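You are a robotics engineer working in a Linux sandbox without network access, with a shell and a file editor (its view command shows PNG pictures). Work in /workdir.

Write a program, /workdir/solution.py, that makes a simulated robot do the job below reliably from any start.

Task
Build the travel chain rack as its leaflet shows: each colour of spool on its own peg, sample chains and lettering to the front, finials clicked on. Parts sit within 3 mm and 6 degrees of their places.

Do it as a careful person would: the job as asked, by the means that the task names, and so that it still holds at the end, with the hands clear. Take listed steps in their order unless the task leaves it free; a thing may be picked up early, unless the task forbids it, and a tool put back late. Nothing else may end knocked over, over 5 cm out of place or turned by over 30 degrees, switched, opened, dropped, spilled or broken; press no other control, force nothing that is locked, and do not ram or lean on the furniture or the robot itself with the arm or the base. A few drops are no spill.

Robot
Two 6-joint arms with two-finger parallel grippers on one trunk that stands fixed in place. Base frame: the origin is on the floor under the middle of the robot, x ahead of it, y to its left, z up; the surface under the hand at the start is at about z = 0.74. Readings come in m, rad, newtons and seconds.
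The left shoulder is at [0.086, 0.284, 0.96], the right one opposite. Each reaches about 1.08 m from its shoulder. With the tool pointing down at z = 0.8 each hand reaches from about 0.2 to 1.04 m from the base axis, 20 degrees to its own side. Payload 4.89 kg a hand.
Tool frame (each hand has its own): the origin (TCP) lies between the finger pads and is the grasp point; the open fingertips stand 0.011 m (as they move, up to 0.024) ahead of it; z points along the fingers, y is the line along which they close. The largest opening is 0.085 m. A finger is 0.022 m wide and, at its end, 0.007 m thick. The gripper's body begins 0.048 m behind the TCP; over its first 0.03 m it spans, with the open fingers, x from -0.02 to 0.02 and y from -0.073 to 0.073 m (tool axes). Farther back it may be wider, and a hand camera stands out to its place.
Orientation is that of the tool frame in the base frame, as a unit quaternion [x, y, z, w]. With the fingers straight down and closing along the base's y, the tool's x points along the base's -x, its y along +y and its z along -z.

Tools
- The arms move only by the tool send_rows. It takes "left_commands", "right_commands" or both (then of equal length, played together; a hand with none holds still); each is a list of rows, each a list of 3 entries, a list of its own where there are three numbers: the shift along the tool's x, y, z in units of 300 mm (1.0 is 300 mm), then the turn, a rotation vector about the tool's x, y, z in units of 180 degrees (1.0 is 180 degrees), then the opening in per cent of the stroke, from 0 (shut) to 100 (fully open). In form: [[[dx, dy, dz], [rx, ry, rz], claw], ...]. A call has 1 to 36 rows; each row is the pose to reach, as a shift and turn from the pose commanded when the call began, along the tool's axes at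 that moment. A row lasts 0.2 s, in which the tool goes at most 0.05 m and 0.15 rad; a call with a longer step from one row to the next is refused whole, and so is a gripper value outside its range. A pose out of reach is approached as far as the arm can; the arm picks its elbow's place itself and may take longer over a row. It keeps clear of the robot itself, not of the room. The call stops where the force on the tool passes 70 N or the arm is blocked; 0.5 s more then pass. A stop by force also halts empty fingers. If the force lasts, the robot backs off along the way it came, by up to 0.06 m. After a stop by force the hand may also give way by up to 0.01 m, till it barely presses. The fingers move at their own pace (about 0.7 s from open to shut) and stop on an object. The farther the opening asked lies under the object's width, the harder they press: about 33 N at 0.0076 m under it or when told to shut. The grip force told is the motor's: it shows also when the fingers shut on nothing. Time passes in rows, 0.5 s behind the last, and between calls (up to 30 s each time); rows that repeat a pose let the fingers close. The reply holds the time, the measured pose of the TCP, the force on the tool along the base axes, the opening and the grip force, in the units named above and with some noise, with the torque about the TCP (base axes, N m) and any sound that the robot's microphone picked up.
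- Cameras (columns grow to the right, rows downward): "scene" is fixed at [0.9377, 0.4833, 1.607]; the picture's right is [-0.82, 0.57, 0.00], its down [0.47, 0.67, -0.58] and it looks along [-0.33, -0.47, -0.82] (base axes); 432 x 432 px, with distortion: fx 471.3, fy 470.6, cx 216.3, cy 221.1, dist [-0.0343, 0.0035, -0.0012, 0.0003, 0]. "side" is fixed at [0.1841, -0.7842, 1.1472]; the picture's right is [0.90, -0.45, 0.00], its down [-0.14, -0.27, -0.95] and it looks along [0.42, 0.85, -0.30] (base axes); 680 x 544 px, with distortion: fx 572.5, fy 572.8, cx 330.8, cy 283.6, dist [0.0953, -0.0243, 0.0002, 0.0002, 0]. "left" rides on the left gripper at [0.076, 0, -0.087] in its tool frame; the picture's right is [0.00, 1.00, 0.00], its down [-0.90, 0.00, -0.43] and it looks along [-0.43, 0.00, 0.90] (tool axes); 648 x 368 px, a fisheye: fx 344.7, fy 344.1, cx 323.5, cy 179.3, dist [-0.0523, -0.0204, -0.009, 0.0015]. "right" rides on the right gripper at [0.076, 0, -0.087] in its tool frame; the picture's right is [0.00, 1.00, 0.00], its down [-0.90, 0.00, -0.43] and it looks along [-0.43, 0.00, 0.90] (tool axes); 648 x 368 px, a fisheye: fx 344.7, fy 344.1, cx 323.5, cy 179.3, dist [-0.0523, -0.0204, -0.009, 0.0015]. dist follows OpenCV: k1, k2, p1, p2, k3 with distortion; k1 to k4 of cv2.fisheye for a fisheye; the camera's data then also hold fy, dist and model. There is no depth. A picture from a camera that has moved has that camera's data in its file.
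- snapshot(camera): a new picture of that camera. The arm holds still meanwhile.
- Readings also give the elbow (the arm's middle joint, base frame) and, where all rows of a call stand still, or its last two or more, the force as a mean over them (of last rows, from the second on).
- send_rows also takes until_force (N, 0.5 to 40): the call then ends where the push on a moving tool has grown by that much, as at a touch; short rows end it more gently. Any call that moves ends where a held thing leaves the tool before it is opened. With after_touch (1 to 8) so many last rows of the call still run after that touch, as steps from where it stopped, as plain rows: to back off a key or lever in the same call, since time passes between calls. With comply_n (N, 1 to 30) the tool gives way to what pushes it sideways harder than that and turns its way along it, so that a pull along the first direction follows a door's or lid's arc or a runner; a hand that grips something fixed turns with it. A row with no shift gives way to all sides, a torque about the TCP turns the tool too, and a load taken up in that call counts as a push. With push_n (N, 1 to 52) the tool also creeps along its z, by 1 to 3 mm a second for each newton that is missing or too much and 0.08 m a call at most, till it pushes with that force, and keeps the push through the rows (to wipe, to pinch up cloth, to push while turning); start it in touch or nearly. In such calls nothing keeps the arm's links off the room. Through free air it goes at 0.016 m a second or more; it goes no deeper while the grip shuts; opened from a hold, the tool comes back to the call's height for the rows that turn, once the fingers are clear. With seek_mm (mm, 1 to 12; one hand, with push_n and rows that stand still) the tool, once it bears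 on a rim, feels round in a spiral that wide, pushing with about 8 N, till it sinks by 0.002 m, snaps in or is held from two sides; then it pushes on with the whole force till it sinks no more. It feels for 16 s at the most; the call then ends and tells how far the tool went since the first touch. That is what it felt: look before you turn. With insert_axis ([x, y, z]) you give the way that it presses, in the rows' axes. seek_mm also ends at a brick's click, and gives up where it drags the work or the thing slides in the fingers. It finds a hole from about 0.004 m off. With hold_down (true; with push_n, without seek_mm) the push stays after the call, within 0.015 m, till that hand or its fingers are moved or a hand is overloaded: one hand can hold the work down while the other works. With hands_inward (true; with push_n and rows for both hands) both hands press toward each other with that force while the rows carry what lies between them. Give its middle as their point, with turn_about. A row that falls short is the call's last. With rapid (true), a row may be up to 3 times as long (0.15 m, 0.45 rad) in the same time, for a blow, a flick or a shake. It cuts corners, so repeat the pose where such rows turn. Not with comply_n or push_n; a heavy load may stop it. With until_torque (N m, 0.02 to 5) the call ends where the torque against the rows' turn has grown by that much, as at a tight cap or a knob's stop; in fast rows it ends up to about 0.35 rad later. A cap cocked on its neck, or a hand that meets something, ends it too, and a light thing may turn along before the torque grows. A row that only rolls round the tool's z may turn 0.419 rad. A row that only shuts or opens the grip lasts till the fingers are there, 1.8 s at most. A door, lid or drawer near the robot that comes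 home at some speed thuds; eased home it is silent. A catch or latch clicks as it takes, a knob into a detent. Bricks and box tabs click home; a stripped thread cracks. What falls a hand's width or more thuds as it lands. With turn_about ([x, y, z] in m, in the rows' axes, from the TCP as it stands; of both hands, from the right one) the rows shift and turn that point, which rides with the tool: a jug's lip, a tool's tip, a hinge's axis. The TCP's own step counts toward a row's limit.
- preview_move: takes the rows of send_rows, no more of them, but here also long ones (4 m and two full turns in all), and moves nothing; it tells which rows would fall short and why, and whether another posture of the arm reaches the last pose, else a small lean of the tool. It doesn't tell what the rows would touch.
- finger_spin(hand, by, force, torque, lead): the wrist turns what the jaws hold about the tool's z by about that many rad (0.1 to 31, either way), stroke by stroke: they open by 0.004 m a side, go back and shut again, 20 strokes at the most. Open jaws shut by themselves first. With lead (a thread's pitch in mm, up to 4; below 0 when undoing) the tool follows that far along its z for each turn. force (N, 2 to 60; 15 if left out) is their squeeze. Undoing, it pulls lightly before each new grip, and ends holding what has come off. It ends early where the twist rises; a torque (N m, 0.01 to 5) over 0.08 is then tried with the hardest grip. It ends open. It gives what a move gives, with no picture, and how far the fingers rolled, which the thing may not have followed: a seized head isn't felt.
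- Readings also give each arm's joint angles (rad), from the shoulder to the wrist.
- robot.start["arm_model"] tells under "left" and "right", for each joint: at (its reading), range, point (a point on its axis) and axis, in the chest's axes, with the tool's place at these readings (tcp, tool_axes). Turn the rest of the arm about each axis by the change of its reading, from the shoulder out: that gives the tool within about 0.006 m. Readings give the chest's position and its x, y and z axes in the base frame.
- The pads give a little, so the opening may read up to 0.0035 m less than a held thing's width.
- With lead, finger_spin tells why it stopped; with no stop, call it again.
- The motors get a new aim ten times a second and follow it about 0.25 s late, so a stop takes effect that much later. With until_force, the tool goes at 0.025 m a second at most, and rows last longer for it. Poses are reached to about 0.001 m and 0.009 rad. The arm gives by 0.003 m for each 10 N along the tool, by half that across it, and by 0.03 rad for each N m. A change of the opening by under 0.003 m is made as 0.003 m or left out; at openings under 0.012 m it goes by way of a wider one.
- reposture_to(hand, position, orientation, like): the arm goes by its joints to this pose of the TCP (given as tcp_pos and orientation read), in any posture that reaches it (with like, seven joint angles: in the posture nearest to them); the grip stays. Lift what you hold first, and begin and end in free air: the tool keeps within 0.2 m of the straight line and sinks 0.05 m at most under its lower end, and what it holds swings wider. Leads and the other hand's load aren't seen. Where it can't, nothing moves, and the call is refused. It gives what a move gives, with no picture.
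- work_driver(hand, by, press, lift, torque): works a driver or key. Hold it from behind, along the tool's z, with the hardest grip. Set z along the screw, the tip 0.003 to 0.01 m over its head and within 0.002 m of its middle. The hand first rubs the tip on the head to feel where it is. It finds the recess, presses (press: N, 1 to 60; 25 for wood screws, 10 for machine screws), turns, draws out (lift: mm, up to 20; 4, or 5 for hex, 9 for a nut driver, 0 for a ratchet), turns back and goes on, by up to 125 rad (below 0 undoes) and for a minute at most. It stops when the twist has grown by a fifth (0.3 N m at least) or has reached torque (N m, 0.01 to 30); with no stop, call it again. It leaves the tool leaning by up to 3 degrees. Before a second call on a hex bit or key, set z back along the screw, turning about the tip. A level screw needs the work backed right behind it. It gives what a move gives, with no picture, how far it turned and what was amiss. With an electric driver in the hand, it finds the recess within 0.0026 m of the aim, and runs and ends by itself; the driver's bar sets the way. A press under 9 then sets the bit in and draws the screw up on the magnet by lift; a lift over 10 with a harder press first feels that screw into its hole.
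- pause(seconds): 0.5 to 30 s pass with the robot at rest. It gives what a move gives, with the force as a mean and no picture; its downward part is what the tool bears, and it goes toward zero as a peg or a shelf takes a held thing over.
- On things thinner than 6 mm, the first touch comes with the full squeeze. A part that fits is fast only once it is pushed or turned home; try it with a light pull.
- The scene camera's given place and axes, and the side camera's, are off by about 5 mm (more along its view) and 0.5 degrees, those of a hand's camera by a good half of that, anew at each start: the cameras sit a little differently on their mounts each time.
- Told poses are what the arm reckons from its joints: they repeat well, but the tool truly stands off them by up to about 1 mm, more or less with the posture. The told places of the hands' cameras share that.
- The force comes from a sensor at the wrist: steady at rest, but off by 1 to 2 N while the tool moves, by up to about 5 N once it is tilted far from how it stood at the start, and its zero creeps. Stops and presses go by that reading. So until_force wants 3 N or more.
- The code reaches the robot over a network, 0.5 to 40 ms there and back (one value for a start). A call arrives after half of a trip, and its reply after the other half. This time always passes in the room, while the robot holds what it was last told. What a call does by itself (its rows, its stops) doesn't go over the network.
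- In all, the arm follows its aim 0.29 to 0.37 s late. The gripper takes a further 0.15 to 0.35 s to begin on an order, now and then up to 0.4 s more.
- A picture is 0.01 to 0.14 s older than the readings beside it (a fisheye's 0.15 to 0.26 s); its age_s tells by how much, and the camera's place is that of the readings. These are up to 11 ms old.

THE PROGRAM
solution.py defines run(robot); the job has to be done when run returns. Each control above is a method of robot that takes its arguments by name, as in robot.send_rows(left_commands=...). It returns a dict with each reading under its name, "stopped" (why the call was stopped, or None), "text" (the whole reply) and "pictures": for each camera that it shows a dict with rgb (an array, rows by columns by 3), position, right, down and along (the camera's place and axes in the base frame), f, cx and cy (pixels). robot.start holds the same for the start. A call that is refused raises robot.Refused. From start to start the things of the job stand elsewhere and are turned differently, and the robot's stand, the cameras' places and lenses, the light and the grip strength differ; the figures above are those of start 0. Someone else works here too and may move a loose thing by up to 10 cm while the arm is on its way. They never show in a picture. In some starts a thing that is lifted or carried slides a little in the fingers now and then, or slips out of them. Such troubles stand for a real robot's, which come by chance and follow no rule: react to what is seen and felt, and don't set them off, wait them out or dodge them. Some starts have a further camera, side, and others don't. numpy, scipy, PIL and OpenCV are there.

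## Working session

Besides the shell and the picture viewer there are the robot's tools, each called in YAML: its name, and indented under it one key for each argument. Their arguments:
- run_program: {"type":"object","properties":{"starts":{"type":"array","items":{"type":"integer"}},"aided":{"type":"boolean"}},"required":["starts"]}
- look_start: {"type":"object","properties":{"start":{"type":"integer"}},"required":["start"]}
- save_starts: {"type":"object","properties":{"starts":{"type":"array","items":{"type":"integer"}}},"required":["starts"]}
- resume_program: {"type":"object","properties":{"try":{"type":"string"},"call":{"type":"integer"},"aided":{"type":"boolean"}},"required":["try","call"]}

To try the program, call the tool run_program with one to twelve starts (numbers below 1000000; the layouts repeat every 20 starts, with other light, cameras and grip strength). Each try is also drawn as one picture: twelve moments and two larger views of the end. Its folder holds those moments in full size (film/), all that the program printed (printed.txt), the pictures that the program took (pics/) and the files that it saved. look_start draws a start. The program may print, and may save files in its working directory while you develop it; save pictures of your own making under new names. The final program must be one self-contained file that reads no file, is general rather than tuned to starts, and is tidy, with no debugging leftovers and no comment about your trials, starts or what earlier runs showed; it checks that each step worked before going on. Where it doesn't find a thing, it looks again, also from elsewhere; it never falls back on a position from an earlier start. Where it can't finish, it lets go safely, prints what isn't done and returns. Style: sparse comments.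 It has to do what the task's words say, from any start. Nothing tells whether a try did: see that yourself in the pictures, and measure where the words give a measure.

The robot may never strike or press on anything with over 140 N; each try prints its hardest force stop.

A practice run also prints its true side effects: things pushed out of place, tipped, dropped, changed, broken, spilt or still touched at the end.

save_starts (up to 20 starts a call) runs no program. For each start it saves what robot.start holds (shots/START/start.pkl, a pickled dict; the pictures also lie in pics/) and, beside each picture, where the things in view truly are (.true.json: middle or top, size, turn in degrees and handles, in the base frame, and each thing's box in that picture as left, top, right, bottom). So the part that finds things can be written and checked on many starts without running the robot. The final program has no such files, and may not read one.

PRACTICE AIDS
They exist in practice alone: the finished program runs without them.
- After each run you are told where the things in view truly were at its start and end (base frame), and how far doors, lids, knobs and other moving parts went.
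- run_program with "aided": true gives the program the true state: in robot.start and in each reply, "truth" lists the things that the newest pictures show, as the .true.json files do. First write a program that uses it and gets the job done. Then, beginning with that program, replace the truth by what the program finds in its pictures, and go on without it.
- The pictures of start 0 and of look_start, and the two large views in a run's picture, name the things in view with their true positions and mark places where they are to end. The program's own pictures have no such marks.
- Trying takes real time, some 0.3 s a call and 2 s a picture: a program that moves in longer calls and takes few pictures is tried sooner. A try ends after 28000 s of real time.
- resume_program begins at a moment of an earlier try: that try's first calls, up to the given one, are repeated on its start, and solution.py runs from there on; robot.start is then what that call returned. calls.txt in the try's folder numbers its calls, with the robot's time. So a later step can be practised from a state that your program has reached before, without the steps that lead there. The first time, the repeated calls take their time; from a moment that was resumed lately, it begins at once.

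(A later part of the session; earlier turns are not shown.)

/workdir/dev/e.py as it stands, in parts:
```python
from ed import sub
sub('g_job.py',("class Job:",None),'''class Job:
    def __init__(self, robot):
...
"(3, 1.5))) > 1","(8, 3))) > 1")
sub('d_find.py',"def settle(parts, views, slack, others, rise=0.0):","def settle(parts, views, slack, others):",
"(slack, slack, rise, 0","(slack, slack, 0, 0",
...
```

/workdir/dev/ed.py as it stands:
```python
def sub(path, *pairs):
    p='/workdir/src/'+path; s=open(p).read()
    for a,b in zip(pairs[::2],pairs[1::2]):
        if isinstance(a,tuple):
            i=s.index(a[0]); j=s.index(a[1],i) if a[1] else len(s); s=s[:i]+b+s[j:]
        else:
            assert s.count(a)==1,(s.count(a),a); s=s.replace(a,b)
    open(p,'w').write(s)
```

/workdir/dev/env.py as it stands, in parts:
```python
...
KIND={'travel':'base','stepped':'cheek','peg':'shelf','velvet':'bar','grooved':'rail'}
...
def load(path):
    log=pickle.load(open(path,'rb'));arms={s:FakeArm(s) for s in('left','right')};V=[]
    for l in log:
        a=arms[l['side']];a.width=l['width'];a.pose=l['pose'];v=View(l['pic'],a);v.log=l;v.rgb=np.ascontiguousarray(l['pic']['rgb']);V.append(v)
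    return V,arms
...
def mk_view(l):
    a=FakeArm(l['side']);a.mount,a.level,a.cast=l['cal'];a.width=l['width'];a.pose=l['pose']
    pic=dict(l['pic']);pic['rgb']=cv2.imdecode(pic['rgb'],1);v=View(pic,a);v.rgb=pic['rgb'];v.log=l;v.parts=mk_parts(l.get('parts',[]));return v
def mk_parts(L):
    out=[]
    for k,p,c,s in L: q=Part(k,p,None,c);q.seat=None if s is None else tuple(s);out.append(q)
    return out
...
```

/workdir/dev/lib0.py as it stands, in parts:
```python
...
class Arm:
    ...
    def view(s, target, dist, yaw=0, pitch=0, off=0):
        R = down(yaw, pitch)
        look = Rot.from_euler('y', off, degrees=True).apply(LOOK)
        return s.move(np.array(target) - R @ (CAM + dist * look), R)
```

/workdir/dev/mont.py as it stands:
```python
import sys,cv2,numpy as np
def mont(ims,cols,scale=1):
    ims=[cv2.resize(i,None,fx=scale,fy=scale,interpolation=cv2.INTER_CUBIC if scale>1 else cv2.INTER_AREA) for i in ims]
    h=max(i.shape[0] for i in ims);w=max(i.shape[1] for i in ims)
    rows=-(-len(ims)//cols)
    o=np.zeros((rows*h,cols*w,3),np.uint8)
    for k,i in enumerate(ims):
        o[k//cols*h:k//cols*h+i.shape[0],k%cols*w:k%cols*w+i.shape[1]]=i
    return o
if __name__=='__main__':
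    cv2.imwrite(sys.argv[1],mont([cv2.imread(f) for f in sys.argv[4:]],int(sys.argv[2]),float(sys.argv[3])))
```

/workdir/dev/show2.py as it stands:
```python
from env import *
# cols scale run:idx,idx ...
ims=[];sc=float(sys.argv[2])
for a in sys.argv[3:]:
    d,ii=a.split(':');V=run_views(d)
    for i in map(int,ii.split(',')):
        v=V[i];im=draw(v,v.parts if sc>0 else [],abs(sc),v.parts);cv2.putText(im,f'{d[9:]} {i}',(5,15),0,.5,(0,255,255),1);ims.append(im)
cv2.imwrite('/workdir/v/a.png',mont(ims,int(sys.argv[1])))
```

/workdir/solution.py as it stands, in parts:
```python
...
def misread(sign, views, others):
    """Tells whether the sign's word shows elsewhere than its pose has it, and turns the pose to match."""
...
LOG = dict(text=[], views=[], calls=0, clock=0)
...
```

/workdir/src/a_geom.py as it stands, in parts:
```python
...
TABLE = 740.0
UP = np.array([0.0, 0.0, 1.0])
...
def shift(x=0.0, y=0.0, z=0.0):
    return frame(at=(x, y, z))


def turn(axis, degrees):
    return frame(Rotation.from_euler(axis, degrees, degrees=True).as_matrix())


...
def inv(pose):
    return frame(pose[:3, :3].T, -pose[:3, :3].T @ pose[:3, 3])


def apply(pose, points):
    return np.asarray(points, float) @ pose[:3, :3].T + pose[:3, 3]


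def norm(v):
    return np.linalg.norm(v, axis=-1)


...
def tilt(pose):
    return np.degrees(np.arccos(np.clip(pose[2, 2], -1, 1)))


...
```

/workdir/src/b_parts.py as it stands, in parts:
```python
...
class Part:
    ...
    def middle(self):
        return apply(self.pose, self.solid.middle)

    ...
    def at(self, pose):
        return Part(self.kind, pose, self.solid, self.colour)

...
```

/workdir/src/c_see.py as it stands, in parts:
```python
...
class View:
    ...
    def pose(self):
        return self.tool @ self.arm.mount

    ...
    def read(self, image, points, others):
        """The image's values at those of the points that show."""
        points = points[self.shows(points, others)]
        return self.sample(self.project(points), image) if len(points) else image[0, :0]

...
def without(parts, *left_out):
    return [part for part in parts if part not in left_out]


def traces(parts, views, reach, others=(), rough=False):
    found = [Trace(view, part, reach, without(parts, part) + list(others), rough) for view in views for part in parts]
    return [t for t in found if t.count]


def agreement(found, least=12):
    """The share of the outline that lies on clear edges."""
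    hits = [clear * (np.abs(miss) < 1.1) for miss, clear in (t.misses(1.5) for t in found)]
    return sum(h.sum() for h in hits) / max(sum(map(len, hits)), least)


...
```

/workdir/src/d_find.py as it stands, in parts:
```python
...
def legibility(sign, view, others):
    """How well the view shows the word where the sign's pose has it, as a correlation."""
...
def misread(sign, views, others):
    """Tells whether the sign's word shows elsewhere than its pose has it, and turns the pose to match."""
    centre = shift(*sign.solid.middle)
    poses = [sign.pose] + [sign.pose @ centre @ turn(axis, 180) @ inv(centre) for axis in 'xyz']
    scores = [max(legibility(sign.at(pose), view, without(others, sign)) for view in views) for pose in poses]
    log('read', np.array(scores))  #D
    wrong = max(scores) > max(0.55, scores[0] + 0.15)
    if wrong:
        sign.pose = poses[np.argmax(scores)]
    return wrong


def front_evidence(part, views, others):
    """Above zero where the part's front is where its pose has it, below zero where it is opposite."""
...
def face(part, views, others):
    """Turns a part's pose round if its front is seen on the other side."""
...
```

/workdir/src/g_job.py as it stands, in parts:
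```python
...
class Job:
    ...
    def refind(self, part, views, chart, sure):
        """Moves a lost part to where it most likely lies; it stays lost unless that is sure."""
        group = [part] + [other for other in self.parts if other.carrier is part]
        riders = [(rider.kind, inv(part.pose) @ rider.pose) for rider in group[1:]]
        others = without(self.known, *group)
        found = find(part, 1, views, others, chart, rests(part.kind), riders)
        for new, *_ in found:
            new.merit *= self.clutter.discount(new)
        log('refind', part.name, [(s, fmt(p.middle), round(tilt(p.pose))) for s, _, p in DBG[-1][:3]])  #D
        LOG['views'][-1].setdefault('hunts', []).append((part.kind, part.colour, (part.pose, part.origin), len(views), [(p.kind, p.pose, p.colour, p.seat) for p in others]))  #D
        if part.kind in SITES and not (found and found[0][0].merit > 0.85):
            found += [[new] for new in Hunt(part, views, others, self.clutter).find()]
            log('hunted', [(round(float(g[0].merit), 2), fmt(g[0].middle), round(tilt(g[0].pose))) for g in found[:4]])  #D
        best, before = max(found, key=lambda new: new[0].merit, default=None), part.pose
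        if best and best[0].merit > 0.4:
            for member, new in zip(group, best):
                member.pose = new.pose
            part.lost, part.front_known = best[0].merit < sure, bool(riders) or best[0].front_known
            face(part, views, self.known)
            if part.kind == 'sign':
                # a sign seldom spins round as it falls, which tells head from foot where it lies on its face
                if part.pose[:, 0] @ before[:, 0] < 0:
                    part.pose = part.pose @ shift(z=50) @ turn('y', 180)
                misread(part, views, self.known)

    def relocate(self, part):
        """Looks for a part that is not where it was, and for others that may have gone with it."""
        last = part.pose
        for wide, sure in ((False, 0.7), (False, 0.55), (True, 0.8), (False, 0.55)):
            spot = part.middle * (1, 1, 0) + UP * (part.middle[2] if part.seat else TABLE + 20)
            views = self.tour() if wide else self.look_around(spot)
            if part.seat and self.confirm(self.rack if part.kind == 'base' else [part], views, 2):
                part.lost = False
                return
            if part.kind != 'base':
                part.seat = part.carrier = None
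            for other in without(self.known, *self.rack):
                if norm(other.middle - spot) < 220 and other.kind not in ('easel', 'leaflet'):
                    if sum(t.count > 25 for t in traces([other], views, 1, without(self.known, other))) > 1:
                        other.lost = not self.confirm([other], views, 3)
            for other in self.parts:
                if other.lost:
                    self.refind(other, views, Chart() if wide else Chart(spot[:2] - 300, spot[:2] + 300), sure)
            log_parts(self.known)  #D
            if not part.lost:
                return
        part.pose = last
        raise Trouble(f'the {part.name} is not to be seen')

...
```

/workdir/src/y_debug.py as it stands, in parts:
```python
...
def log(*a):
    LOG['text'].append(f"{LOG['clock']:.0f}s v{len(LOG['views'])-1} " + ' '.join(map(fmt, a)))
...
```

```bash
cd /workdir/dev; export OMP_NUM_THREADS=1; sed -n '/^def mk_view/,$p' env.py; cat > peg2.py <<'E'
from env import *
import glob,re
TH=dict(shelf=10,rail=14,bar=52)
def sup(p,pose,vs,others):
    T=traces([p.at(pose)],vs,3,without(others,p));n=sum(t.count for t in T);return n,agreement(T)*n
for d in sorted(glob.glob('/workdir/runs/0[123]*')):
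    if not os.path.exists(d+'/log.pkl') or int(d.split('/')[-1][:3])<18: continue
    t=open(d+'/log.txt').read()
    ks=sorted({(int(m.group(1)),m.group(2)) for m in re.finditer(r'v(\d+) refind (shelf|rail|bar)',t)})
    if not ks: continue
    L=pickle.load(open(d+'/log.pkl','rb'))
    seen=Counter()
    for k,kind in ks:
        seen[kind]+=1
        if seen[kind]>2: continue
        try: vs=[mk_view(l) for l in L[k-3:k+1]]
        except Exception as e: print(d,e);break
        P=vs[-1].parts
        spot=apply(vs[-1].tool,(25,0,220))
        c=[p for p in P if p.kind==kind and not p.seat]
        if not c: continue
        p=min(c,key=lambda p:norm((p.middle-spot)[:2]))
        tr=[np.array(x['centre'])*1e3 for l in L[k-3:k+1] for x in (l['truth'] or []) if KIND.get(x['name'].split()[0])==kind]
        q=p.pose@shift(z=TH[kind])@turn('y',180)
        (n0,h0),(n1,h1)=sup(p,p.pose,vs,P),sup(p,q,vs,P)
        err=[min([norm(x-p.at(pp).middle) for x in tr],default=-1) for pp in (p.pose,q)]
        print(d[-12:],k,kind,'tilt %3.0f'%tilt(p.pose),'err %.0f %.0f'%tuple(err),'n',n0,n1,'hits %.0f %.0f'%(h0,h1),'diff %.0f'%(h0-h1-0.4*(n0-n1)),flush=True)
E
python peg2.py
```

```text
def mk_view(l):
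    a=FakeArm(l['side']);a.mount,a.level,a.cast=l['cal'];a.width=l['width'];a.pose=l['pose']
    pic=dict(l['pic']);pic['rgb']=cv2.imdecode(pic['rgb'],1);v=View(pic,a);v.rgb=pic['rgb'];v.log=l;v.parts=mk_parts(l.get('parts',[]));return v
def mk_parts(L):
    out=[]
    for k,p,c,s in L: q=Part(k,p,None,c);q.seat=None if s is None else tuple(s);out.append(q)
    return out
def case(f):
    c=pickle.load(open(f,'rb'));cl=Clutter.__new__(Clutter);cl.bounds,fl=pickle.load(open(f"/workdir/v/clut_{c['run']}.pkl",'rb'));cl.field=np.float32(fl)
    p=Part(c['kind'],c['pose'],None,c['colour']);p.origin=c.get('origin',shift(z=-22)@p.pose)
    return p,[mk_view(l) for l in c['views']],mk_parts(c['others']),cl,c['true']
018_start135 29 shelf tilt   0 err 1 26 n 767 492 hits 687 483 diff 94
018_start135 33 shelf tilt   0 err 1 26 n 710 442 hits 634 434 diff 93
018_start135 78 bar tilt  90 err 1 1 n 459 428 hits 435 314 diff 109
026_start236 78 bar tilt   0 err -1 -1 n 428 550 hits 414 406 diff 56
026_start246 65 bar tilt  73 err -1 -1 n 400 377 hits 386 269 diff 108
027_start150 37 shelf tilt   0 err -1 -1 n 569 363 hits 539 331 diff 125
027_start151 86 rail tilt   0 err -1 -1 n 580 425 hits 554 401 diff 91
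/029_start20 30 bar tilt  74 err 1 1 n 529 599 hits 482 399 diff 111
/029_start20 30 shelf tilt   0 err 1 26 n 454 310 hits 427 304 diff 65
/029_start29 34 bar tilt   0 err 1 1 n 503 606 hits 452 426 diff 68
/029_start29 34 rail tilt 180 err 1 1 n 432 600 hits 307 387 diff -12
/029_start29 39 bar tilt   0 err 1 1 n 594 699 hits 532 512 diff 62
/029_start29 39 rail tilt 180 err 1 1 n 348 502 hits 246 335 diff -27
/031_start21 65 bar tilt  40 err 0 0 n 490 589 hits 427 383 diff 83
/031_start21 78 rail tilt   0 err 0 0 n 563 435 hits 550 421 diff 77
/031_start22 29 shelf tilt   0 err 1 26 n 692 435 hits 619 416 diff 100
/031_start23 81 bar tilt  90 err 1 1 n 479 475 hits 462 340 diff 121
/031_start23 92 rail tilt 180 err 0 0 n 368 507 hits 364 469 diff -49
/031_start24 78 rail tilt  47 err 1 1 n 524 424 hits 508 403 diff 65
/031_start25 76 bar tilt  90 err 1 1 n 509 455 hits 494 347 diff 126
/031_start25 87 rail tilt   0 err 1 1 n 665 488 hits 647 472 diff 105
/031_start27 29 shelf tilt 137 err 26 1 n 589 878 hits 485 676 diff -75
/031_start28 32 shelf tilt 111 err 1 25 n 749 827 hits 684 524 diff 191
/031_start28 106 rail tilt  90 err 1 1 n 443 442 hits 408 378 diff 30
```

```bash
cd /workdir/dev; export OMP_NUM_THREADS=1; grep -v "   move" ../runs/031_start23/log.txt | grep -v -E "confirm|in hand" | cut -c1-230 | sed -n '/DROP rail/,$p' | head -50; python show2.py 3 -1 031_start23:90,91 029_start29:33,38 031_start23:93,94
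```

```text
(no output)
```

View /workdir/v/a.png

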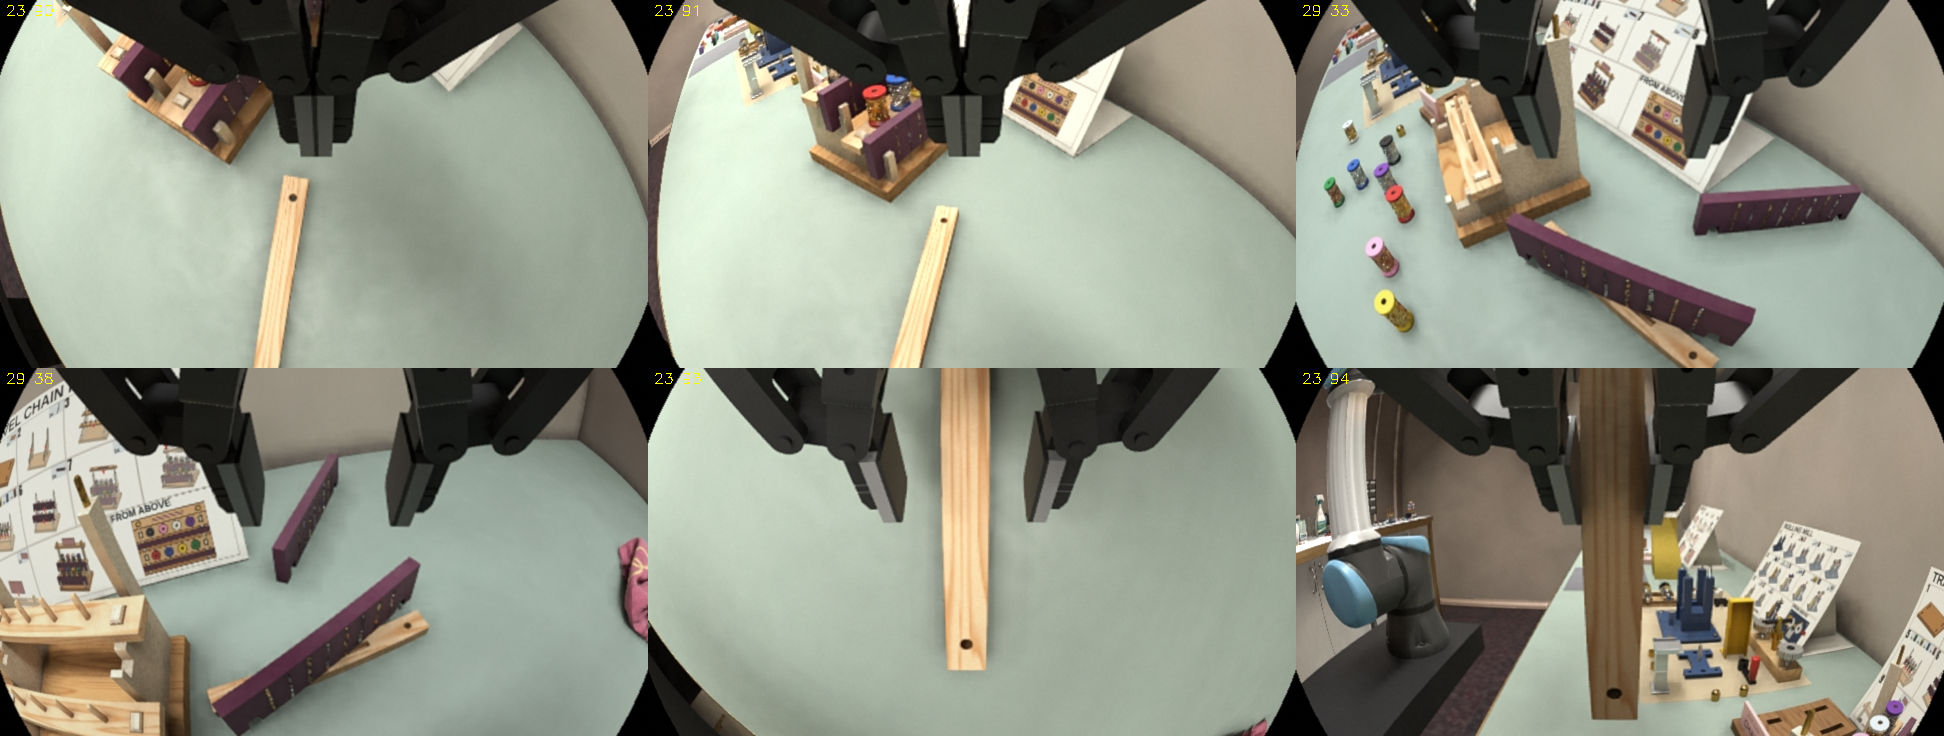

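```bash
cd /workdir/dev; export OMP_NUM_THREADS=1; for s in 23 29; do echo == $s; grep -v "   move" ../runs/031_start$s/log.txt | grep -v -E "confirm (base|cheek)|in hand" | cut -c1-230 | sed -n '/plan finial/,$p' | head -36; done; echo == 30;  grep -v "   move" ../runs/031_start30/log.txt | cut -c1-200 | sed -n '/plan sign/,$p' | head -24
```

```text
== 23
761s v98 == plan finial to (-90, 66, 205) cost 0.69 left [0.00 0.00 17.8] (c0.3 lean 0 open 38 drop 0 roll -39 str 536) (c0.0 lean 0 open 22 drop 0 roll 4 str 622)
773s v99 confirm finial 1 0.93 [0.18 0.17 0.00 0.00 -0.00 -0.00]
783s v99 == DROP finial 11 [-87.6 -327.6 226.1]
784s v99 TROUBLE DROP finial
800s v103 confirm stand 1 0.97 [0.16 0.05 -0.00 -0.00 -0.00 -0.08]
800s v103 confirm sign 1 0.91 [-0.01 -0.10 0.00 0.00 0.00 0.41]
800s v103 refind finial [(0.27, '[643.6 341.2 751.0]', 0), (0.12, '[639.3 332.0 751.0]', 180)]
800s v103 hunted [(0.27, '[749.9 46.7 784.6]', 90), (0.22, '[749.7 46.6 784.7]', 84), (0.21, '[749.6 46.6 784.7]', 84), (0.2, '[750.3 46.3 784.7]', 81)]
826s v107 confirm stand 1 0.98 [-0.06 0.12 0.00 0.00 -0.00 -0.03]
826s v107 confirm sign 1 0.93 [-0.14 0.52 -0.00 0.00 0.00 -0.36]
826s v107 refind finial [(0.5, '[647.1 343.3 751.0]', 0)]
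826s v107 hunted [(0.5, '[647.1 343.3 751.0]', 0), (0.23, '[767.1 47.8 775.2]', 53), (0.22, '[766.9 47.9 775.0]', 54), (0.21, '[767.1 48.0 775.4]', 49)]
882s v120 confirm stand 1 0.96 [-0.07 -0.81 -0.00 -0.00 0.00 -0.06]
882s v120 confirm sign 1 0.93 [-0.11 -0.79 0.00 -0.00 0.00 0.22]
882s v120 confirm finial 1 0.98 [-0.06 -0.06 0.00 0.00 -0.00 -0.00]
882s v120 refind finial [(0.53, '[893.5 683.3 751.0]', 0), (0.52, '[557.3 530.4 751.0]', 0), (0.51, '[555.2 533.4 748.0]', 90)]
882s v120 hunted [(0.4, '[893.5 683.3 751.0]', 0), (0.23, '[697.1 103.7 877.5]', 90), (0.2, '[696.8 103.9 876.9]', 38), (0.2, '[696.5 103.8 877.8]', 36)]
918s v124 confirm stand 1 0.97 [-0.01 0.23 -0.00 -0.00 0.00 0.05]
918s v124 confirm sign 1 0.90 [-0.23 0.06 -0.00 -0.00 -0.00 -0.15]
918s v124 confirm finial 1 0.96 [-0.17 -0.09 0.00 -0.00 0.00 -0.00]
918s v124 refind finial [(0.74, '[745.3 494.5 748.0]', 90), (0.6, '[554.3 527.2 748.0]', 90), (0.51, '[793.7 390.1 748.0]', 90)]
918s v124 hunted [(0.55, '[745.3 494.5 748.0]', 90), (0.5, '[765.1 104.1 758.6]', 56), (0.46, '[764.0 97.1 754.6]', 63), (0.46, '[764.7 104.2 758.2]', 57)]
918s v124 == plan finial to (90, 66, 205) cost 0.59 left [0.00 0.00 17.8] (c0.2 lean 0 open 38 drop 0 roll -8 str 480) (c0.0 lean 0 open 22 drop 0 roll -3 str 736)
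936s v125 confirm finial 1 0.99 [0.14 0.16 0.00 -0.00 -0.00 0.00]
946s v125 == DROP finial 10 [139.7 -266.6 225.5]
948s v125 TROUBLE DROP finial
963s v129 confirm stand 1 0.99 [0.13 0.49 -0.00 -0.00 -0.00 -0.04]
963s v129 confirm sign 1 0.99 [0.35 0.58 -0.00 -0.00 0.00 0.24]
963s v129 refind finial [(0.77, '[817.6 81.1 748.0]', 90), (0.58, '[798.5 384.6 748.0]', 90), (0.47, '[793.5 392.4 751.0]', 180)]
963s v129 hunted [(0.77, '[817.6 81.1 748.0]', 90), (0.45, '[640.3 23.7 767.4]', 90), (0.41, '[640.2 23.6 767.5]', 68), (0.4, '[640.0 23.8 767.5]', 69)]
963s v129 TROUBLE there is no way to take and place the finial
1009s v133 confirm stand 1 0.98 [-0.03 0.08 -0.00 -0.00 -0.00 0.02]
1009s v133 refind finial [(0.77, '[817.7 81.7 751.0]', 0)]
1009s v133 hunted [(0.77, '[817.7 81.7 751.0]', 0), (0.6, '[817.9 80.9 747.9]', 88), (0.6, '[817.9 81.0 747.8]', 90), (0.56, '[817.8 81.0 748.0]', 88)]
1009s v133 TROUBLE there is no way to take and place the finial
1058s v137 confirm stand 1 1.00 [0.20 -0.17 -0.00 -0.00 -0.00 0.04]
== 29
532s v72 == plan finial to (-90, 66, 205) cost 1.07 left [0.00 0.00 16.3] (c0.2 lean 0 open 38 drop 0 roll -24 str 572) (c0.6 lean 0 open 22 drop 0 roll -5 str 782)
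552s v73 confirm finial 1 0.92 [0.29 -0.50 -0.00 0.00 -0.00 -0.00]
560s v73 == DROP finial 3 [45.6 -125.2 123.9]
561s v73 TROUBLE DROP finial
576s v77 confirm stand 1 0.98 [0.79 0.24 -0.00 -0.00 0.00 0.30]
576s v77 confirm sign 1 0.93 [0.52 0.25 -0.00 0.00 -0.00 0.19]
576s v77 confirm finial 1 1.00 [0.43 -0.41 -0.00 -0.00 0.00 0.00]
576s v77 refind finial [(0.79, '[838.7 291.1 748.0]', 90), (0.66, '[606.9 526.8 748.0]', 90), (0.49, '[605.0 530.1 751.0]', 0)]
576s v77 hunted [(0.79, '[838.7 291.1 748.0]', 90), (0.83, '[838.6 290.9 748.8]', 90), (0.73, '[838.9 291.0 749.0]', 61), (0.73, '[838.9 291.1 748.9]', 62)]
576s v77 == plan finial to (90, 66, 205) cost 0.76 right [0.00 0.00 16.3] (c0.2 lean 0 open 38 drop 0 roll 9 str 771) (c0.3 lean 0 open 22 drop 0 roll -7 str 755)
597s v78 confirm finial 1 0.87 [-0.43 0.68 0.00 -0.00 -0.00 -0.00]
606s v78 == DROP finial 5 [75.9 -150.0 131.7]
607s v78 TROUBLE DROP finial
630s v82 confirm stand 1 0.98 [-0.27 0.15 -0.00 -0.00 -0.00 0.08]
630s v82 confirm sign 1 0.91 [0.14 -0.16 -0.00 0.00 0.00 0.14]
630s v82 refind finial [(0.25, '[866.0 414.4 748.0]', 90), (0.23, '[848.4 394.1 751.0]', 180), (0.22, '[851.5 401.9 751.0]', 0)]
630s v82 hunted [(0.54, '[763.0 45.7 806.3]', 17), (0.52, '[762.9 45.7 806.2]', 90), (0.48, '[763.0 45.7 806.2]', 17), (0.47, '[763.3 46.9 808.5]', 9)]
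652s v86 confirm stand 1 0.94 [0.16 -0.25 -0.00 -0.00 -0.00 0.04]
652s v86 confirm sign 1 0.84 [0.01 0.01 -0.00 -0.00 0.00 -0.37]
652s v86 refind finial []
652s v86 hunted [(0.36, '[740.2 -25.4 842.3]', 114), (0.35, '[740.2 -25.5 842.1]', 115), (0.34, '[740.2 -25.4 842.4]', 90), (0.34, '[729.8 -5.5 860.2]', 40)]
708s v99 confirm stand 1 0.97 [-0.42 0.10 -0.00 -0.00 -0.00 -0.13]
708s v99 confirm sign 1 0.87 [-0.48 0.11 0.00 -0.00 -0.00 -0.04]
708s v99 refind finial [(0.56, '[606.1 531.6 748.0]', 90), (0.52, '[947.8 686.4 748.0]', 90), (0.46, '[948.0 686.2 751.0]', 0)]
708s v99 hunted [(0.42, '[606.1 531.6 748.0]', 90), (0.55, '[761.6 -98.7 763.6]', 92), (0.33, '[744.4 99.7 864.5]', 47), (0.27, '[737.5 116.1 882.2]', 64)]
736s v103 refind finial []
736s v103 hunted [(0.59, '[938.4 -125.6 774.4]', 136), (0.56, '[938.4 -125.4 774.3]', 137), (0.55, '[933.2 -124.8 780.0]', 126), (0.52, '[941.2 -123.9 770.0]', 134)]
736s v103 == plan finial to None cost 1.56 left [3.8 7.0 11.0] (c1.2 lean 0 open 30 drop 0 roll -91 str 678) (c0.0 lean 0 open 28 drop 0 roll 0 str 518)
776s v104 confirm finial 1 0.82 [0.00 0.21 -0.47 -0.56 -0.00 0.00]
786s v104 TROUBLE the finial slipped out
803s v108 confirm stand 1 0.99 [0.37 0.24 -0.00 -0.00 -0.00 0.08]
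803s v108 confirm sign 1 0.85 [0.44 -0.08 -0.00 -0.00 0.00 0.07]
803s v108 refind finial [(0.51, '[770.3 504.4 748.0]', 90), (0.42, '[885.4 491.9 751.0]', 0), (0.31, '[610.0 472.5 748.0]', 90)]
803s v108 hunted [(0.38, '[770.3 504.4 748.0]', 90), (0.71, '[738.6 185.5 766.9]', 90), (0.64, '[739.1 185.1 766.7]', 41), (0.6, '[739.2 185.0 766.8]', 43)]
803s v108 == plan finial to None cost 1.97 left [0.00 3.8 21.0] (c1.5 lean 0 open 38 drop 0 roll 15 str 619) (c0.0 lean 0 open 22 drop 0 roll 0 str 521)
837s v109 confirm finial 1 0.78 [0.77 0.00 1.3 0.00 -5.5 0.00]
== 30
695s v90 == plan sign to (0, 66, 196) cost 0.16 left [0.00 0.00 38.0] (c0.1 lean 0 open 27 drop 0 roll 84 str 435) (c0.0 lean 0 open 11 drop 0 roll 67 str 655)
700s v91 confirm sign 1 1.00 [-0.12 -0.20 0.00 0.00 -0.00 0.02]
709s v91 == DROP sign 9 [110.3 -186.3 215.3]
711s v91 TROUBLE DROP sign
724s v95 confirm stand 1 0.94 [0.03 -0.39 0.00 -0.00 -0.00 0.07]
724s v95 refind sign [(0.22, '[800.5 212.5 765.0]', 0), (0.19, '[806.3 119.9 765.0]', 0)]
724s v95 hunted [(0.25, '[905.0 319.4 848.1]', 85), (0.25, '[838.2 36.0 891.1]', 162), (0.18, '[899.4 340.6 882.0]', 46), (0.17, '[814.4 359.1 912.2]', 115)]
751s v99 confirm stand 1 0.98 [0.17 0.27 -0.00 -0.00 -0.00 -0.09]
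751s v99 refind sign []
751s v99 hunted [(0.57, '[879.8 247.5 844.6]', 125), (0.55, '[879.6 247.4 844.5]', 126), (0.52, '[876.3 247.3 848.9]', 131), (0.52, '[893.0 266.0 845.9]', 96)]
751s v99 front sign 0.00
751s v99 read [0.00 0.00 0.00 0.00]
779s v103 front sign 0.00
779s v103 == FLIP 1
779s v103 == plan sign to None cost 0.41 left [-19.3 18.0 15.8] (c0.4 lean 0 open 0 drop 0 roll -3 str 725) (c0.0 lean 0 open 0 drop 0 roll -4 str 638)
809s v107 confirm stand 1 0.99 [0.16 0.54 0.00 0.00 -0.00 0.11]
809s v107 refind sign [(0.45, '[819.0 -15.8 765.0]', 0), (0.28, '[683.8 468.5 765.0]', 0), (0.0, '[1077.7 83.0 765.0]', 0)]
809s v107 hunted [(0.45, '[819.0 -15.8 765.0]', 0), (0.37, '[884.1 247.3 841.8]', 108), (0.37, '[884.2 247.4 841.8]', 72), (0.35, '[884.2 247.4 841.8]', 108)]
809s v107 front sign 0.00
809s v107 read [0.00 0.10 0.00 0.08]
840s v111 refind sign [(0.18, '[811.4 -41.3 765.0]', 0), (0.16, '[811.5 -60.6 765.0]', 0)]
840s v111 hunted [(0.29, '[901.8 -139.3 942.1]', 38), (0.29, '[901.9 -139.2 942.0]', 38), (0.24, '[901.9 -139.2 942.0]', 142), (0.23, '[901.8 -139.2 942.1]', 142)]
898s v124 refind sign [(0.49, '[590.1 658.9 742.5]', 90), (0.44, '[870.8 573.0 765.0]', 0), (0.43, '[862.1 573.2 765.0]', 0)]
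898s v124 hunted [(0.37, '[590.1 658.9 742.5]', 90), (0.56, '[694.4 183.2 908.3]', 84), (0.56, '[694.1 182.9 908.1]', 85), (0.55, '[694.1 182.9 908.1]', 95)]
```

```bash
cd /workdir/dev; export OMP_NUM_THREADS=1; python show2.py 3 -1 031_start23:131,132,130 031_start30:93,94,97; ls ../runs/031_start30/film | tail -3; python - <<'E'
import cv2,glob,numpy as np
a=cv2.imread('/workdir/v/a.png')
ims=[cv2.imread(sorted(glob.glob(f'/workdir/runs/031_start{s}/film/*'))[-1]) for s in (23,29,30)]
ims=[cv2.resize(i,(648,int(648*i.shape[0]/i.shape[1]))) for i in ims]
h=max(i.shape[0] for i in ims)
cv2.imwrite('/workdir/v/a.png',np.vstack([a,np.hstack([np.pad(i,((0,h-i.shape[0]),(0,0),(0,0))) for i in ims])]))
E
```

```text
09_1519s.png
10_1877s.png
11_2221s.png
```

View /workdir/v/a.png

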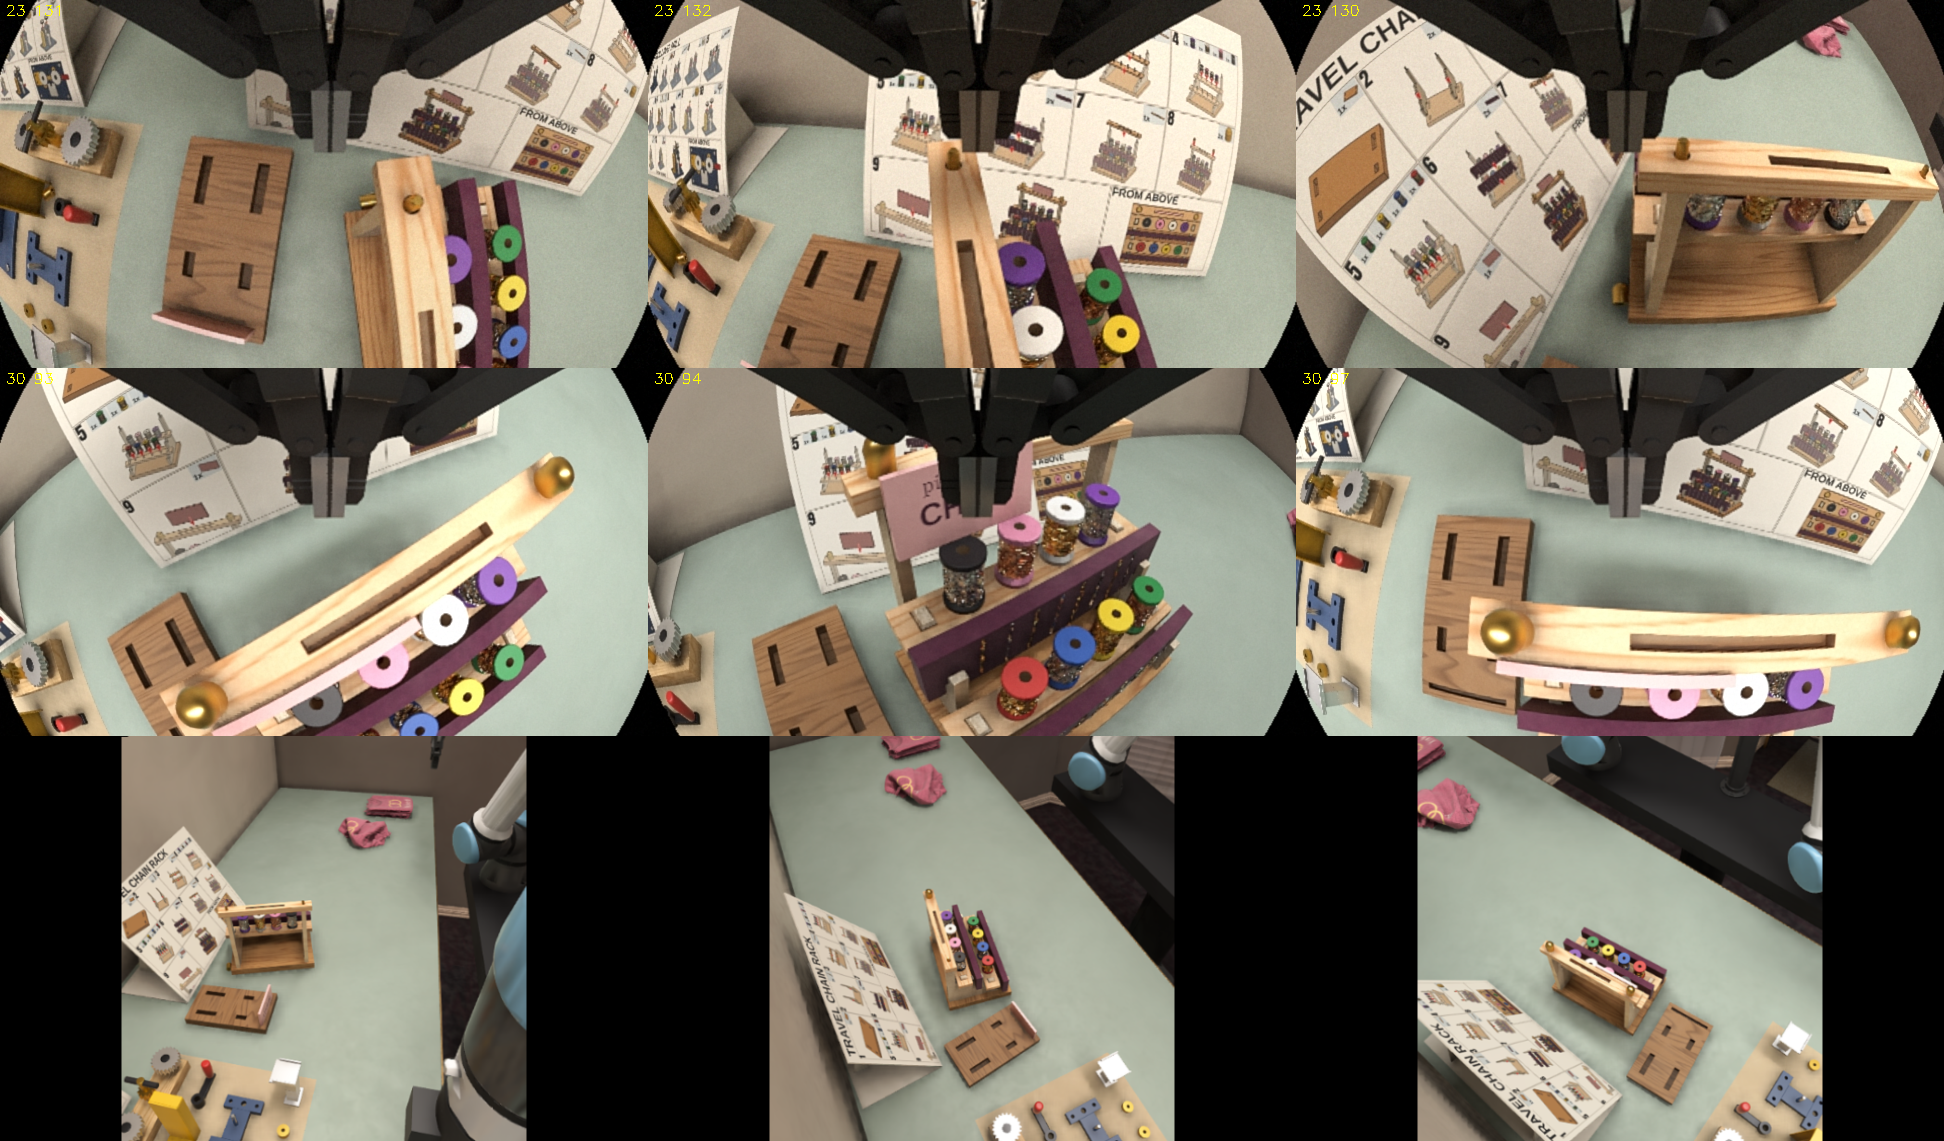

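```bash
cd /workdir/dev; export OMP_NUM_THREADS=1; cp -r ../src ../bak/src_1430; python - <<'E'
from ed import sub
sub('d_find.py', '''    """Tells whether the sign's word shows elsewhere than its pose has it, and turns the pose to match."""
    centre = shift(*sign.solid.middle)
    poses = [sign.pose] + [sign.pose @ centre @ turn(axis, 180) @ inv(centre) for axis in 'xyz']
    scores = [max(legibility(sign.at(pose), view, without(others, sign)) for view in views) for pose in poses]
    log('read', np.array(scores))  #D
    wrong = max(scores) > max(0.55, scores[0] + 0.15)
    if wrong:
        sign.pose = poses[np.argmax(scores)]
    return wrong
''', '''    """Tells whether the sign's word is elsewhere than its pose has it, and turns the pose to match."""
    centre = shift(*sign.solid.middle)
    poses = [sign.pose] + [sign.pose @ centre @ turn(axis, 180) @ inv(centre) for axis in 'xyz']
    scores = [max(legibility(sign.at(pose), view, without(others, sign)) for view in views) for pose in poses]
    before = [view for view in views if apply(inv(sign.pose), view.eye)[1] < 0]
    log('read', np.array(scores), front_evidence(sign, before, others))  #D
    if max(scores) > max(0.55, scores[0] + 0.15):
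        sign.pose = poses[np.argmax(scores)]
    elif scores[0] < 0.3 and front_evidence(sign, before, others) < -0.4:
        sign.pose = poses[-1]
    return sign.pose is not poses[0]


def find_pegs(shelf, views, others):
    """Turns a shelf's pose over if the views tell that its pegs are on the other side."""
    def evidence(pose):
        found = traces([shelf.at(pose)], views, 3, without(others, shelf))
        return (agreement(found) - 0.4) * sum(t.count for t in found)

    shelf.pose = max(shelf.pose, shelf.pose @ shift(z=10) @ turn('x', 180), key=evidence)
''')
sub('g_job.py', '''            face(part, views, self.known)
            if part.kind == 'sign':
''', '''            face(part, views, self.known)
            if part.kind == 'shelf':
                find_pegs(part, views, self.known)
            if part.kind == 'sign':
''', '''        for wide, sure in ((False, 0.7), (False, 0.55), (True, 0.8), (False, 0.55)):
            spot = part.middle * (1, 1, 0) + UP * (part.middle[2] if part.seat else TABLE + 20)
''', '''        for wide, height, sure in ((False, 20, 0.7), (False, 130, 0.55), (True, 20, 0.8), (False, 130, 0.55)):
            spot = part.middle - UP * (0 if part.seat else max(part.middle[2] - TABLE - height, 0))
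''')
E
cd ..; cat build.sh; cat src/e_arm.py; sed -n 1,95p src/a_geom.py
```

```text
#!/bin/sh
cd /workdir
if [ "$1" = final ]; then cat src/[a-x]*.py | grep -v '#D$' > solution.py; else cat src/[a-y]*.py > solution.py; [ -n "$1" ] && echo "$1" >> solution.py; fi
python -c "import ast;ast.parse(open('solution.py').read())"; wc -l solution.py
# ---------------------------------------------------------------- arms

def tool_down(at, yaw=0.0, lean=0.0):
    """A tool pose whose camera looks toward yaw; lean swings the fingers that way."""
    return shift(*at) @ turn('z', yaw) @ turn('y', 180 - lean)


class Arm:
    LINKS, WRIST, SIDESTEP, LENGTH = (425.0, 392.0), 100.0, 134.0, 242.0
    REACH, GIRTH, STROKE = 803.0, 58.0, 85.3

    def __init__(self, robot, side):
        self.robot, self.side = robot, side
        self.outward = 1 if side == 'left' else -1
        self.mount, self.cast, self.sounds = MOUNT, None, []
        self.root = 1000 * (np.array(robot.start['chest position']) + (0.06, 0.42 * self.outward, 0))
        self.read(robot.start)
        self.opening, self.commanded = self.width, self.pose

    def read(self, reply):
        def told(name):
            return np.array(reply[f'{self.side}_{name}'], float)
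        self.pose = frame(Rotation.from_quat(told('orientation')).as_matrix(), 1000 * told('tcp_pos'))
        self.width = round(1000 * float(told('gripper_width')), 1)
        self.force = told('mean force' if f'{self.side}_mean force' in reply else 'wrist_force')  #D
        self.reply = reply
        if reply.get('heard'):
            self.sounds.append(str(reply['heard']))

    def plane(self, wrist):
        """The way out along the arm and the way across it."""
        flat = (wrist - self.root)[:2]
        angle = np.arctan2(flat[1], flat[0]) + self.outward * np.arcsin(min(1, self.SIDESTEP / norm(flat)))
        return np.array([np.cos(angle), np.sin(angle), 0]), np.array([-np.sin(angle), np.cos(angle), 0])

    def stance(self, tool):
        """Wrist centre, finger direction and roll: straight lines in these stay within the joints' ranges."""
        z = tool[:3, 2]
        wrist = tool[:3, 3] - self.LENGTH * z
        ahead = unit(np.cross(z, self.plane(wrist)[1]))
        return np.r_[wrist, z, np.arctan2(-tool[:3, 0] @ np.cross(z, ahead), -tool[:3, 0] @ ahead)]

    def tool_at(self, stance):
        z = unit(stance[3:6])
        ahead = unit(np.cross(z, self.plane(stance[:3])[1]))
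        x = -np.cos(stance[6]) * ahead - np.sin(stance[6]) * np.cross(z, ahead)
        return frame(np.array([x, np.cross(z, x), z]).T, stance[:3] + self.LENGTH * z)

    def joints(self, tool):
        """The wrist centre, the joint before it, the forearm's end and the elbow."""
        stance = self.stance(tool)
        across = self.plane(stance[:3])[1]
        knuckle = stance[:3] - self.WRIST * unit(np.cross(stance[3:6], across))
        span = knuckle + self.outward * self.SIDESTEP * across - self.root
        along = (self.LINKS[0] ** 2 - self.LINKS[1] ** 2 + span @ span) / (2 * norm(span))
        rise = np.sqrt(max(self.LINKS[0] ** 2 - along ** 2, 0))
        return stance[:3], knuckle, self.root + span, self.root + along * unit(span) + rise * np.cross(unit(span), across)

    def stretch(self, tool):
        return norm(self.joints(tool)[2] - self.root)

    def cramped(self, tool):
        """Whether the wrist would come too near the trunk or the other shoulder."""
        wrist = apply(tool, -self.LENGTH * UP) - self.root * (1, -1, 1)
        return wrist[0] < 170 or norm(wrist[:2]) < 330

    def drawn_in(self, tool):
        """The pose, brought toward the shoulder as far as the arm's reach asks."""
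        for _ in range(6):
            excess = self.stretch(tool) - self.REACH
            if excess > 0:
                tool = shift(*(-excess * unit((self.stance(tool)[:3] - self.root) * (1, 1, 0)))) @ tool
        return tool

    def spine(self, tool):
        """Points along the middle of the wrist and the forearm."""
        joints = self.joints(tool)
        return np.concatenate([np.linspace(a, b, 8) for a, b in zip(joints, joints[1:])])

    def between(self, a, b, step=45.0, swing=8.0):
        start, end = self.stance(a), self.stance(b)
        count = 1
        while True:
            poses = [self.tool_at(start + (end - start) * k / count) for k in range(count + 1)]
            excess = np.max([np.divide(apart(p, q), (step, swing)) for p, q in zip(poses, poses[1:])])
            if excess <= 1:
                return poses[1:]
            count = int(np.ceil(count * excess))

    def send(self, poses, **options):
        """Plays the poses as rows; tells whether all of them ran."""
        claw = float(np.clip(self.opening / self.STROKE * 100, 0, 100))
        for first in range(0, len(poses), 36):
            batch = poses[first:first + 36]
            steps = [untwist(inv(self.commanded) @ pose) for pose in batch]
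            rows = [[(s[:3] / 300).tolist(), (s[3:] / np.pi).tolist(), claw] for s in steps]
            self.read(self.robot.send_rows(**{f'{self.side}_commands': rows}, **options))
            log_move(self, batch, options)  #D
            # the commanded pose is not told: it is reckoned, and drawn toward the measured one
            if self.reply['stopped'] or max(np.divide(apart(batch[-1], self.pose), (8, 3))) > 1:
                self.commanded = self.pose
                return False
            self.commanded = batch[-1] @ twist(0.3 * untwist(inv(batch[-1]) @ self.pose))
        return True

    def go(self, *stops, step=45.0, rest=0, **options):
        stops = [self.pose, *stops]
        poses = [pose for a, b in zip(stops, stops[1:]) for pose in self.between(a, b, step)]
        return self.send(poses + stops[-1:] * rest, **options)

    def grip(self, opening):
        self.opening = opening
        self.send([self.commanded])

    def look(self):
        """A picture; the arm has to have been at rest for a moment, since pictures come late."""
        reply = self.robot.snapshot(camera=self.side)
        log_view(self, reply)  #D
        return View(reply['pictures'][self.side], self)


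"""Builds the travel chain rack. Lengths are in mm, poses are 4 x 4 matrices in the base frame."""
import itertools
from collections import Counter, namedtuple
from contextlib import suppress
from functools import cached_property, lru_cache

import cv2
import numpy as np
from scipy import fft, ndimage
from scipy.optimize import linear_sum_assignment
from scipy.spatial import cKDTree
from scipy.spatial.transform import Rotation

TABLE = 740.0
UP = np.array([0.0, 0.0, 1.0])


class Trouble(Exception):
    pass


# ---------------------------------------------------------------- geometry

def frame(rotation=None, at=(0, 0, 0)):
    pose = np.eye(4)
    if rotation is not None:
        pose[:3, :3] = rotation
    pose[:3, 3] = at
    return pose


def shift(x=0.0, y=0.0, z=0.0):
    return frame(at=(x, y, z))


def turn(axis, degrees):
    return frame(Rotation.from_euler(axis, degrees, degrees=True).as_matrix())


def twist(step):
    return frame(cv2.Rodrigues(np.array(step[3:], float))[0], step[:3])


def untwist(pose):
    return np.r_[pose[:3, 3], Rotation.from_matrix(pose[:3, :3]).as_rotvec()]


def inv(pose):
    return frame(pose[:3, :3].T, -pose[:3, :3].T @ pose[:3, 3])


def apply(pose, points):
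    return np.asarray(points, float) @ pose[:3, :3].T + pose[:3, 3]


def norm(v):
    return np.linalg.norm(v, axis=-1)


def unit(v):
    return v / (norm(v)[..., None] + 1e-12)


def bearing(v):
    return np.degrees(np.arctan2(v[1], v[0]))


def tilt(pose):
    return np.degrees(np.arccos(np.clip(pose[2, 2], -1, 1)))


def apart(a, b):
    step = untwist(inv(a) @ b)
    return norm(step[:3]), np.degrees(norm(step[3:]))


def grid(*axes):
    return np.stack(np.meshgrid(*axes, indexing='ij'), -1).reshape(-1, len(axes))


def ring(count):
    angle = np.arange(count) * 2 * np.pi / count
    return np.stack([np.cos(angle), np.sin(angle), 0 * angle], -1)


class Solid:
    """Boxes (x0, x1, y0, y1, z0, z1), upright rods (x, y, radius, z0, z1, domed) and bores (x, y, radius, z).

    Blunt boxes have chamfers in place of edges."""

    def __init__(self, boxes=(), rods=(), bores=(), blunt=()):
        self.boxes = np.sort(np.array([*boxes, *blunt], float).reshape(-1, 3, 2), axis=2)
        self.sharp = self.boxes[:len(boxes)]
        self.rods, self.bores = list(rods), list(bores)
        hulls = [(x - r, x + r, y - r, y + r, z0, z1) for x, y, r, z0, z1, _ in rods]
```

```bash
cd /workdir/dev; export OMP_NUM_THREADS=1; cat > let6.py <<'E'
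from env import *
import glob,re
for d in sorted(glob.glob('/workdir/runs/029_*')+glob.glob('/workdir/runs/031_start2*')):
    t=open(d+'/log.txt').read()
    ks=[(int(m.group(1)),m.group(2)) for m in re.finditer(r'v(\d+) read (\[.*\])',t)]
    if not ks: continue
    L=pickle.load(open(d+'/log.pkl','rb'))
    for k,s in ks:
        vs=[mk_view(l) for l in L[k-3:k+1]]
        parts=mk_parts(next(l['parts'] for l in L[k::-1] if l.get('parts')))
        sign=[p for p in parts if p.kind=='sign'][0]
        print(d[-12:],k,misread(sign,vs,parts),LOG['text'][-1])
L=pickle.load(open('/workdir/runs/031_start27/log.pkl','rb'));vs=[mk_view(l) for l in L[26:30]];P=vs[-1].parts;sh=[p for p in P if p.kind=='shelf' and not p.seat][0];find_pegs(sh,vs,P);print(tilt(sh.pose))
E
python let6.py; cd ..; ./build.sh final; grep -n -E "#D|log\(|log_|DBG|LOG|DEG" solution.py; python -m pyflakes solution.py 2>&1 | head; awk 'length>130' solution.py | wc -l; grep -c "#" solution.py
```

```text
/029_start20 53 False 0s v-1 read [0.00 0.05 0.00 0.12] 0.00
/029_start20 57 False 0s v-1 read [0.00 0.07 0.00 0.01] 0.00
/029_start20 67 True 0s v-1 read [0.42 0.00 0.89 0.00] 0.96
/029_start20 77 False 0s v-1 read [0.83 0.04 0.39 0.09] 1.23
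/029_start21 45 False 0s v-1 read [0.88 0.00 0.35 0.00] 0.77
/029_start21 53 False 0s v-1 read [0.00 0.07 0.00 0.03] 0.00
/029_start22 79 False 0s v-1 read [0.78 0.01 0.38 0.15] 1.03
/029_start22 87 False 0s v-1 read [0.00 0.08 0.00 0.00] 0.00
/029_start24 47 False 0s v-1 read [0.83 0.00 0.33 0.00] 0.72
/029_start24 55 False 0s v-1 read [0.84 0.00 0.28 0.00] 1.71
/031_start21 95 False 0s v-1 read [0.86 0.00 0.35 0.00] 4.77
/031_start21 105 False 0s v-1 read [0.79 0.04 0.48 0.00] 0.86
/031_start21 115 False 0s v-1 read [0.00 0.08 0.00 0.03] 0.00
/031_start22 101 False 0s v-1 read [0.79 0.00 0.45 0.00] 0.61
/031_start22 111 False 0s v-1 read [0.00 0.00 0.00 0.00] 0.00
/031_start24 105 True 0s v-1 read [0.11 0.00 0.00 0.00] -0.92
/031_start25 119 False 0s v-1 read [0.84 0.00 0.38 0.00] 1.41
/031_start26 88 False 0s v-1 read [0.80 0.12 0.28 0.04] 0.83
/031_start27 105 False 0s v-1 read [0.84 0.00 0.34 0.00] 1.50
/031_start28 135 True 0s v-1 read [0.11 0.00 0.00 0.00] -0.91
43.379303634957445
1934 solution.py
360:        return np.log(self.soft + 8) @ self.SHADES
938:            stack = np.dstack([np.log(0.1 + cv2.GaussianBlur(mask, (0, 0), 2)) * view.clear, view.clear])
python3.13: No module named pyflakes
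1
34
```

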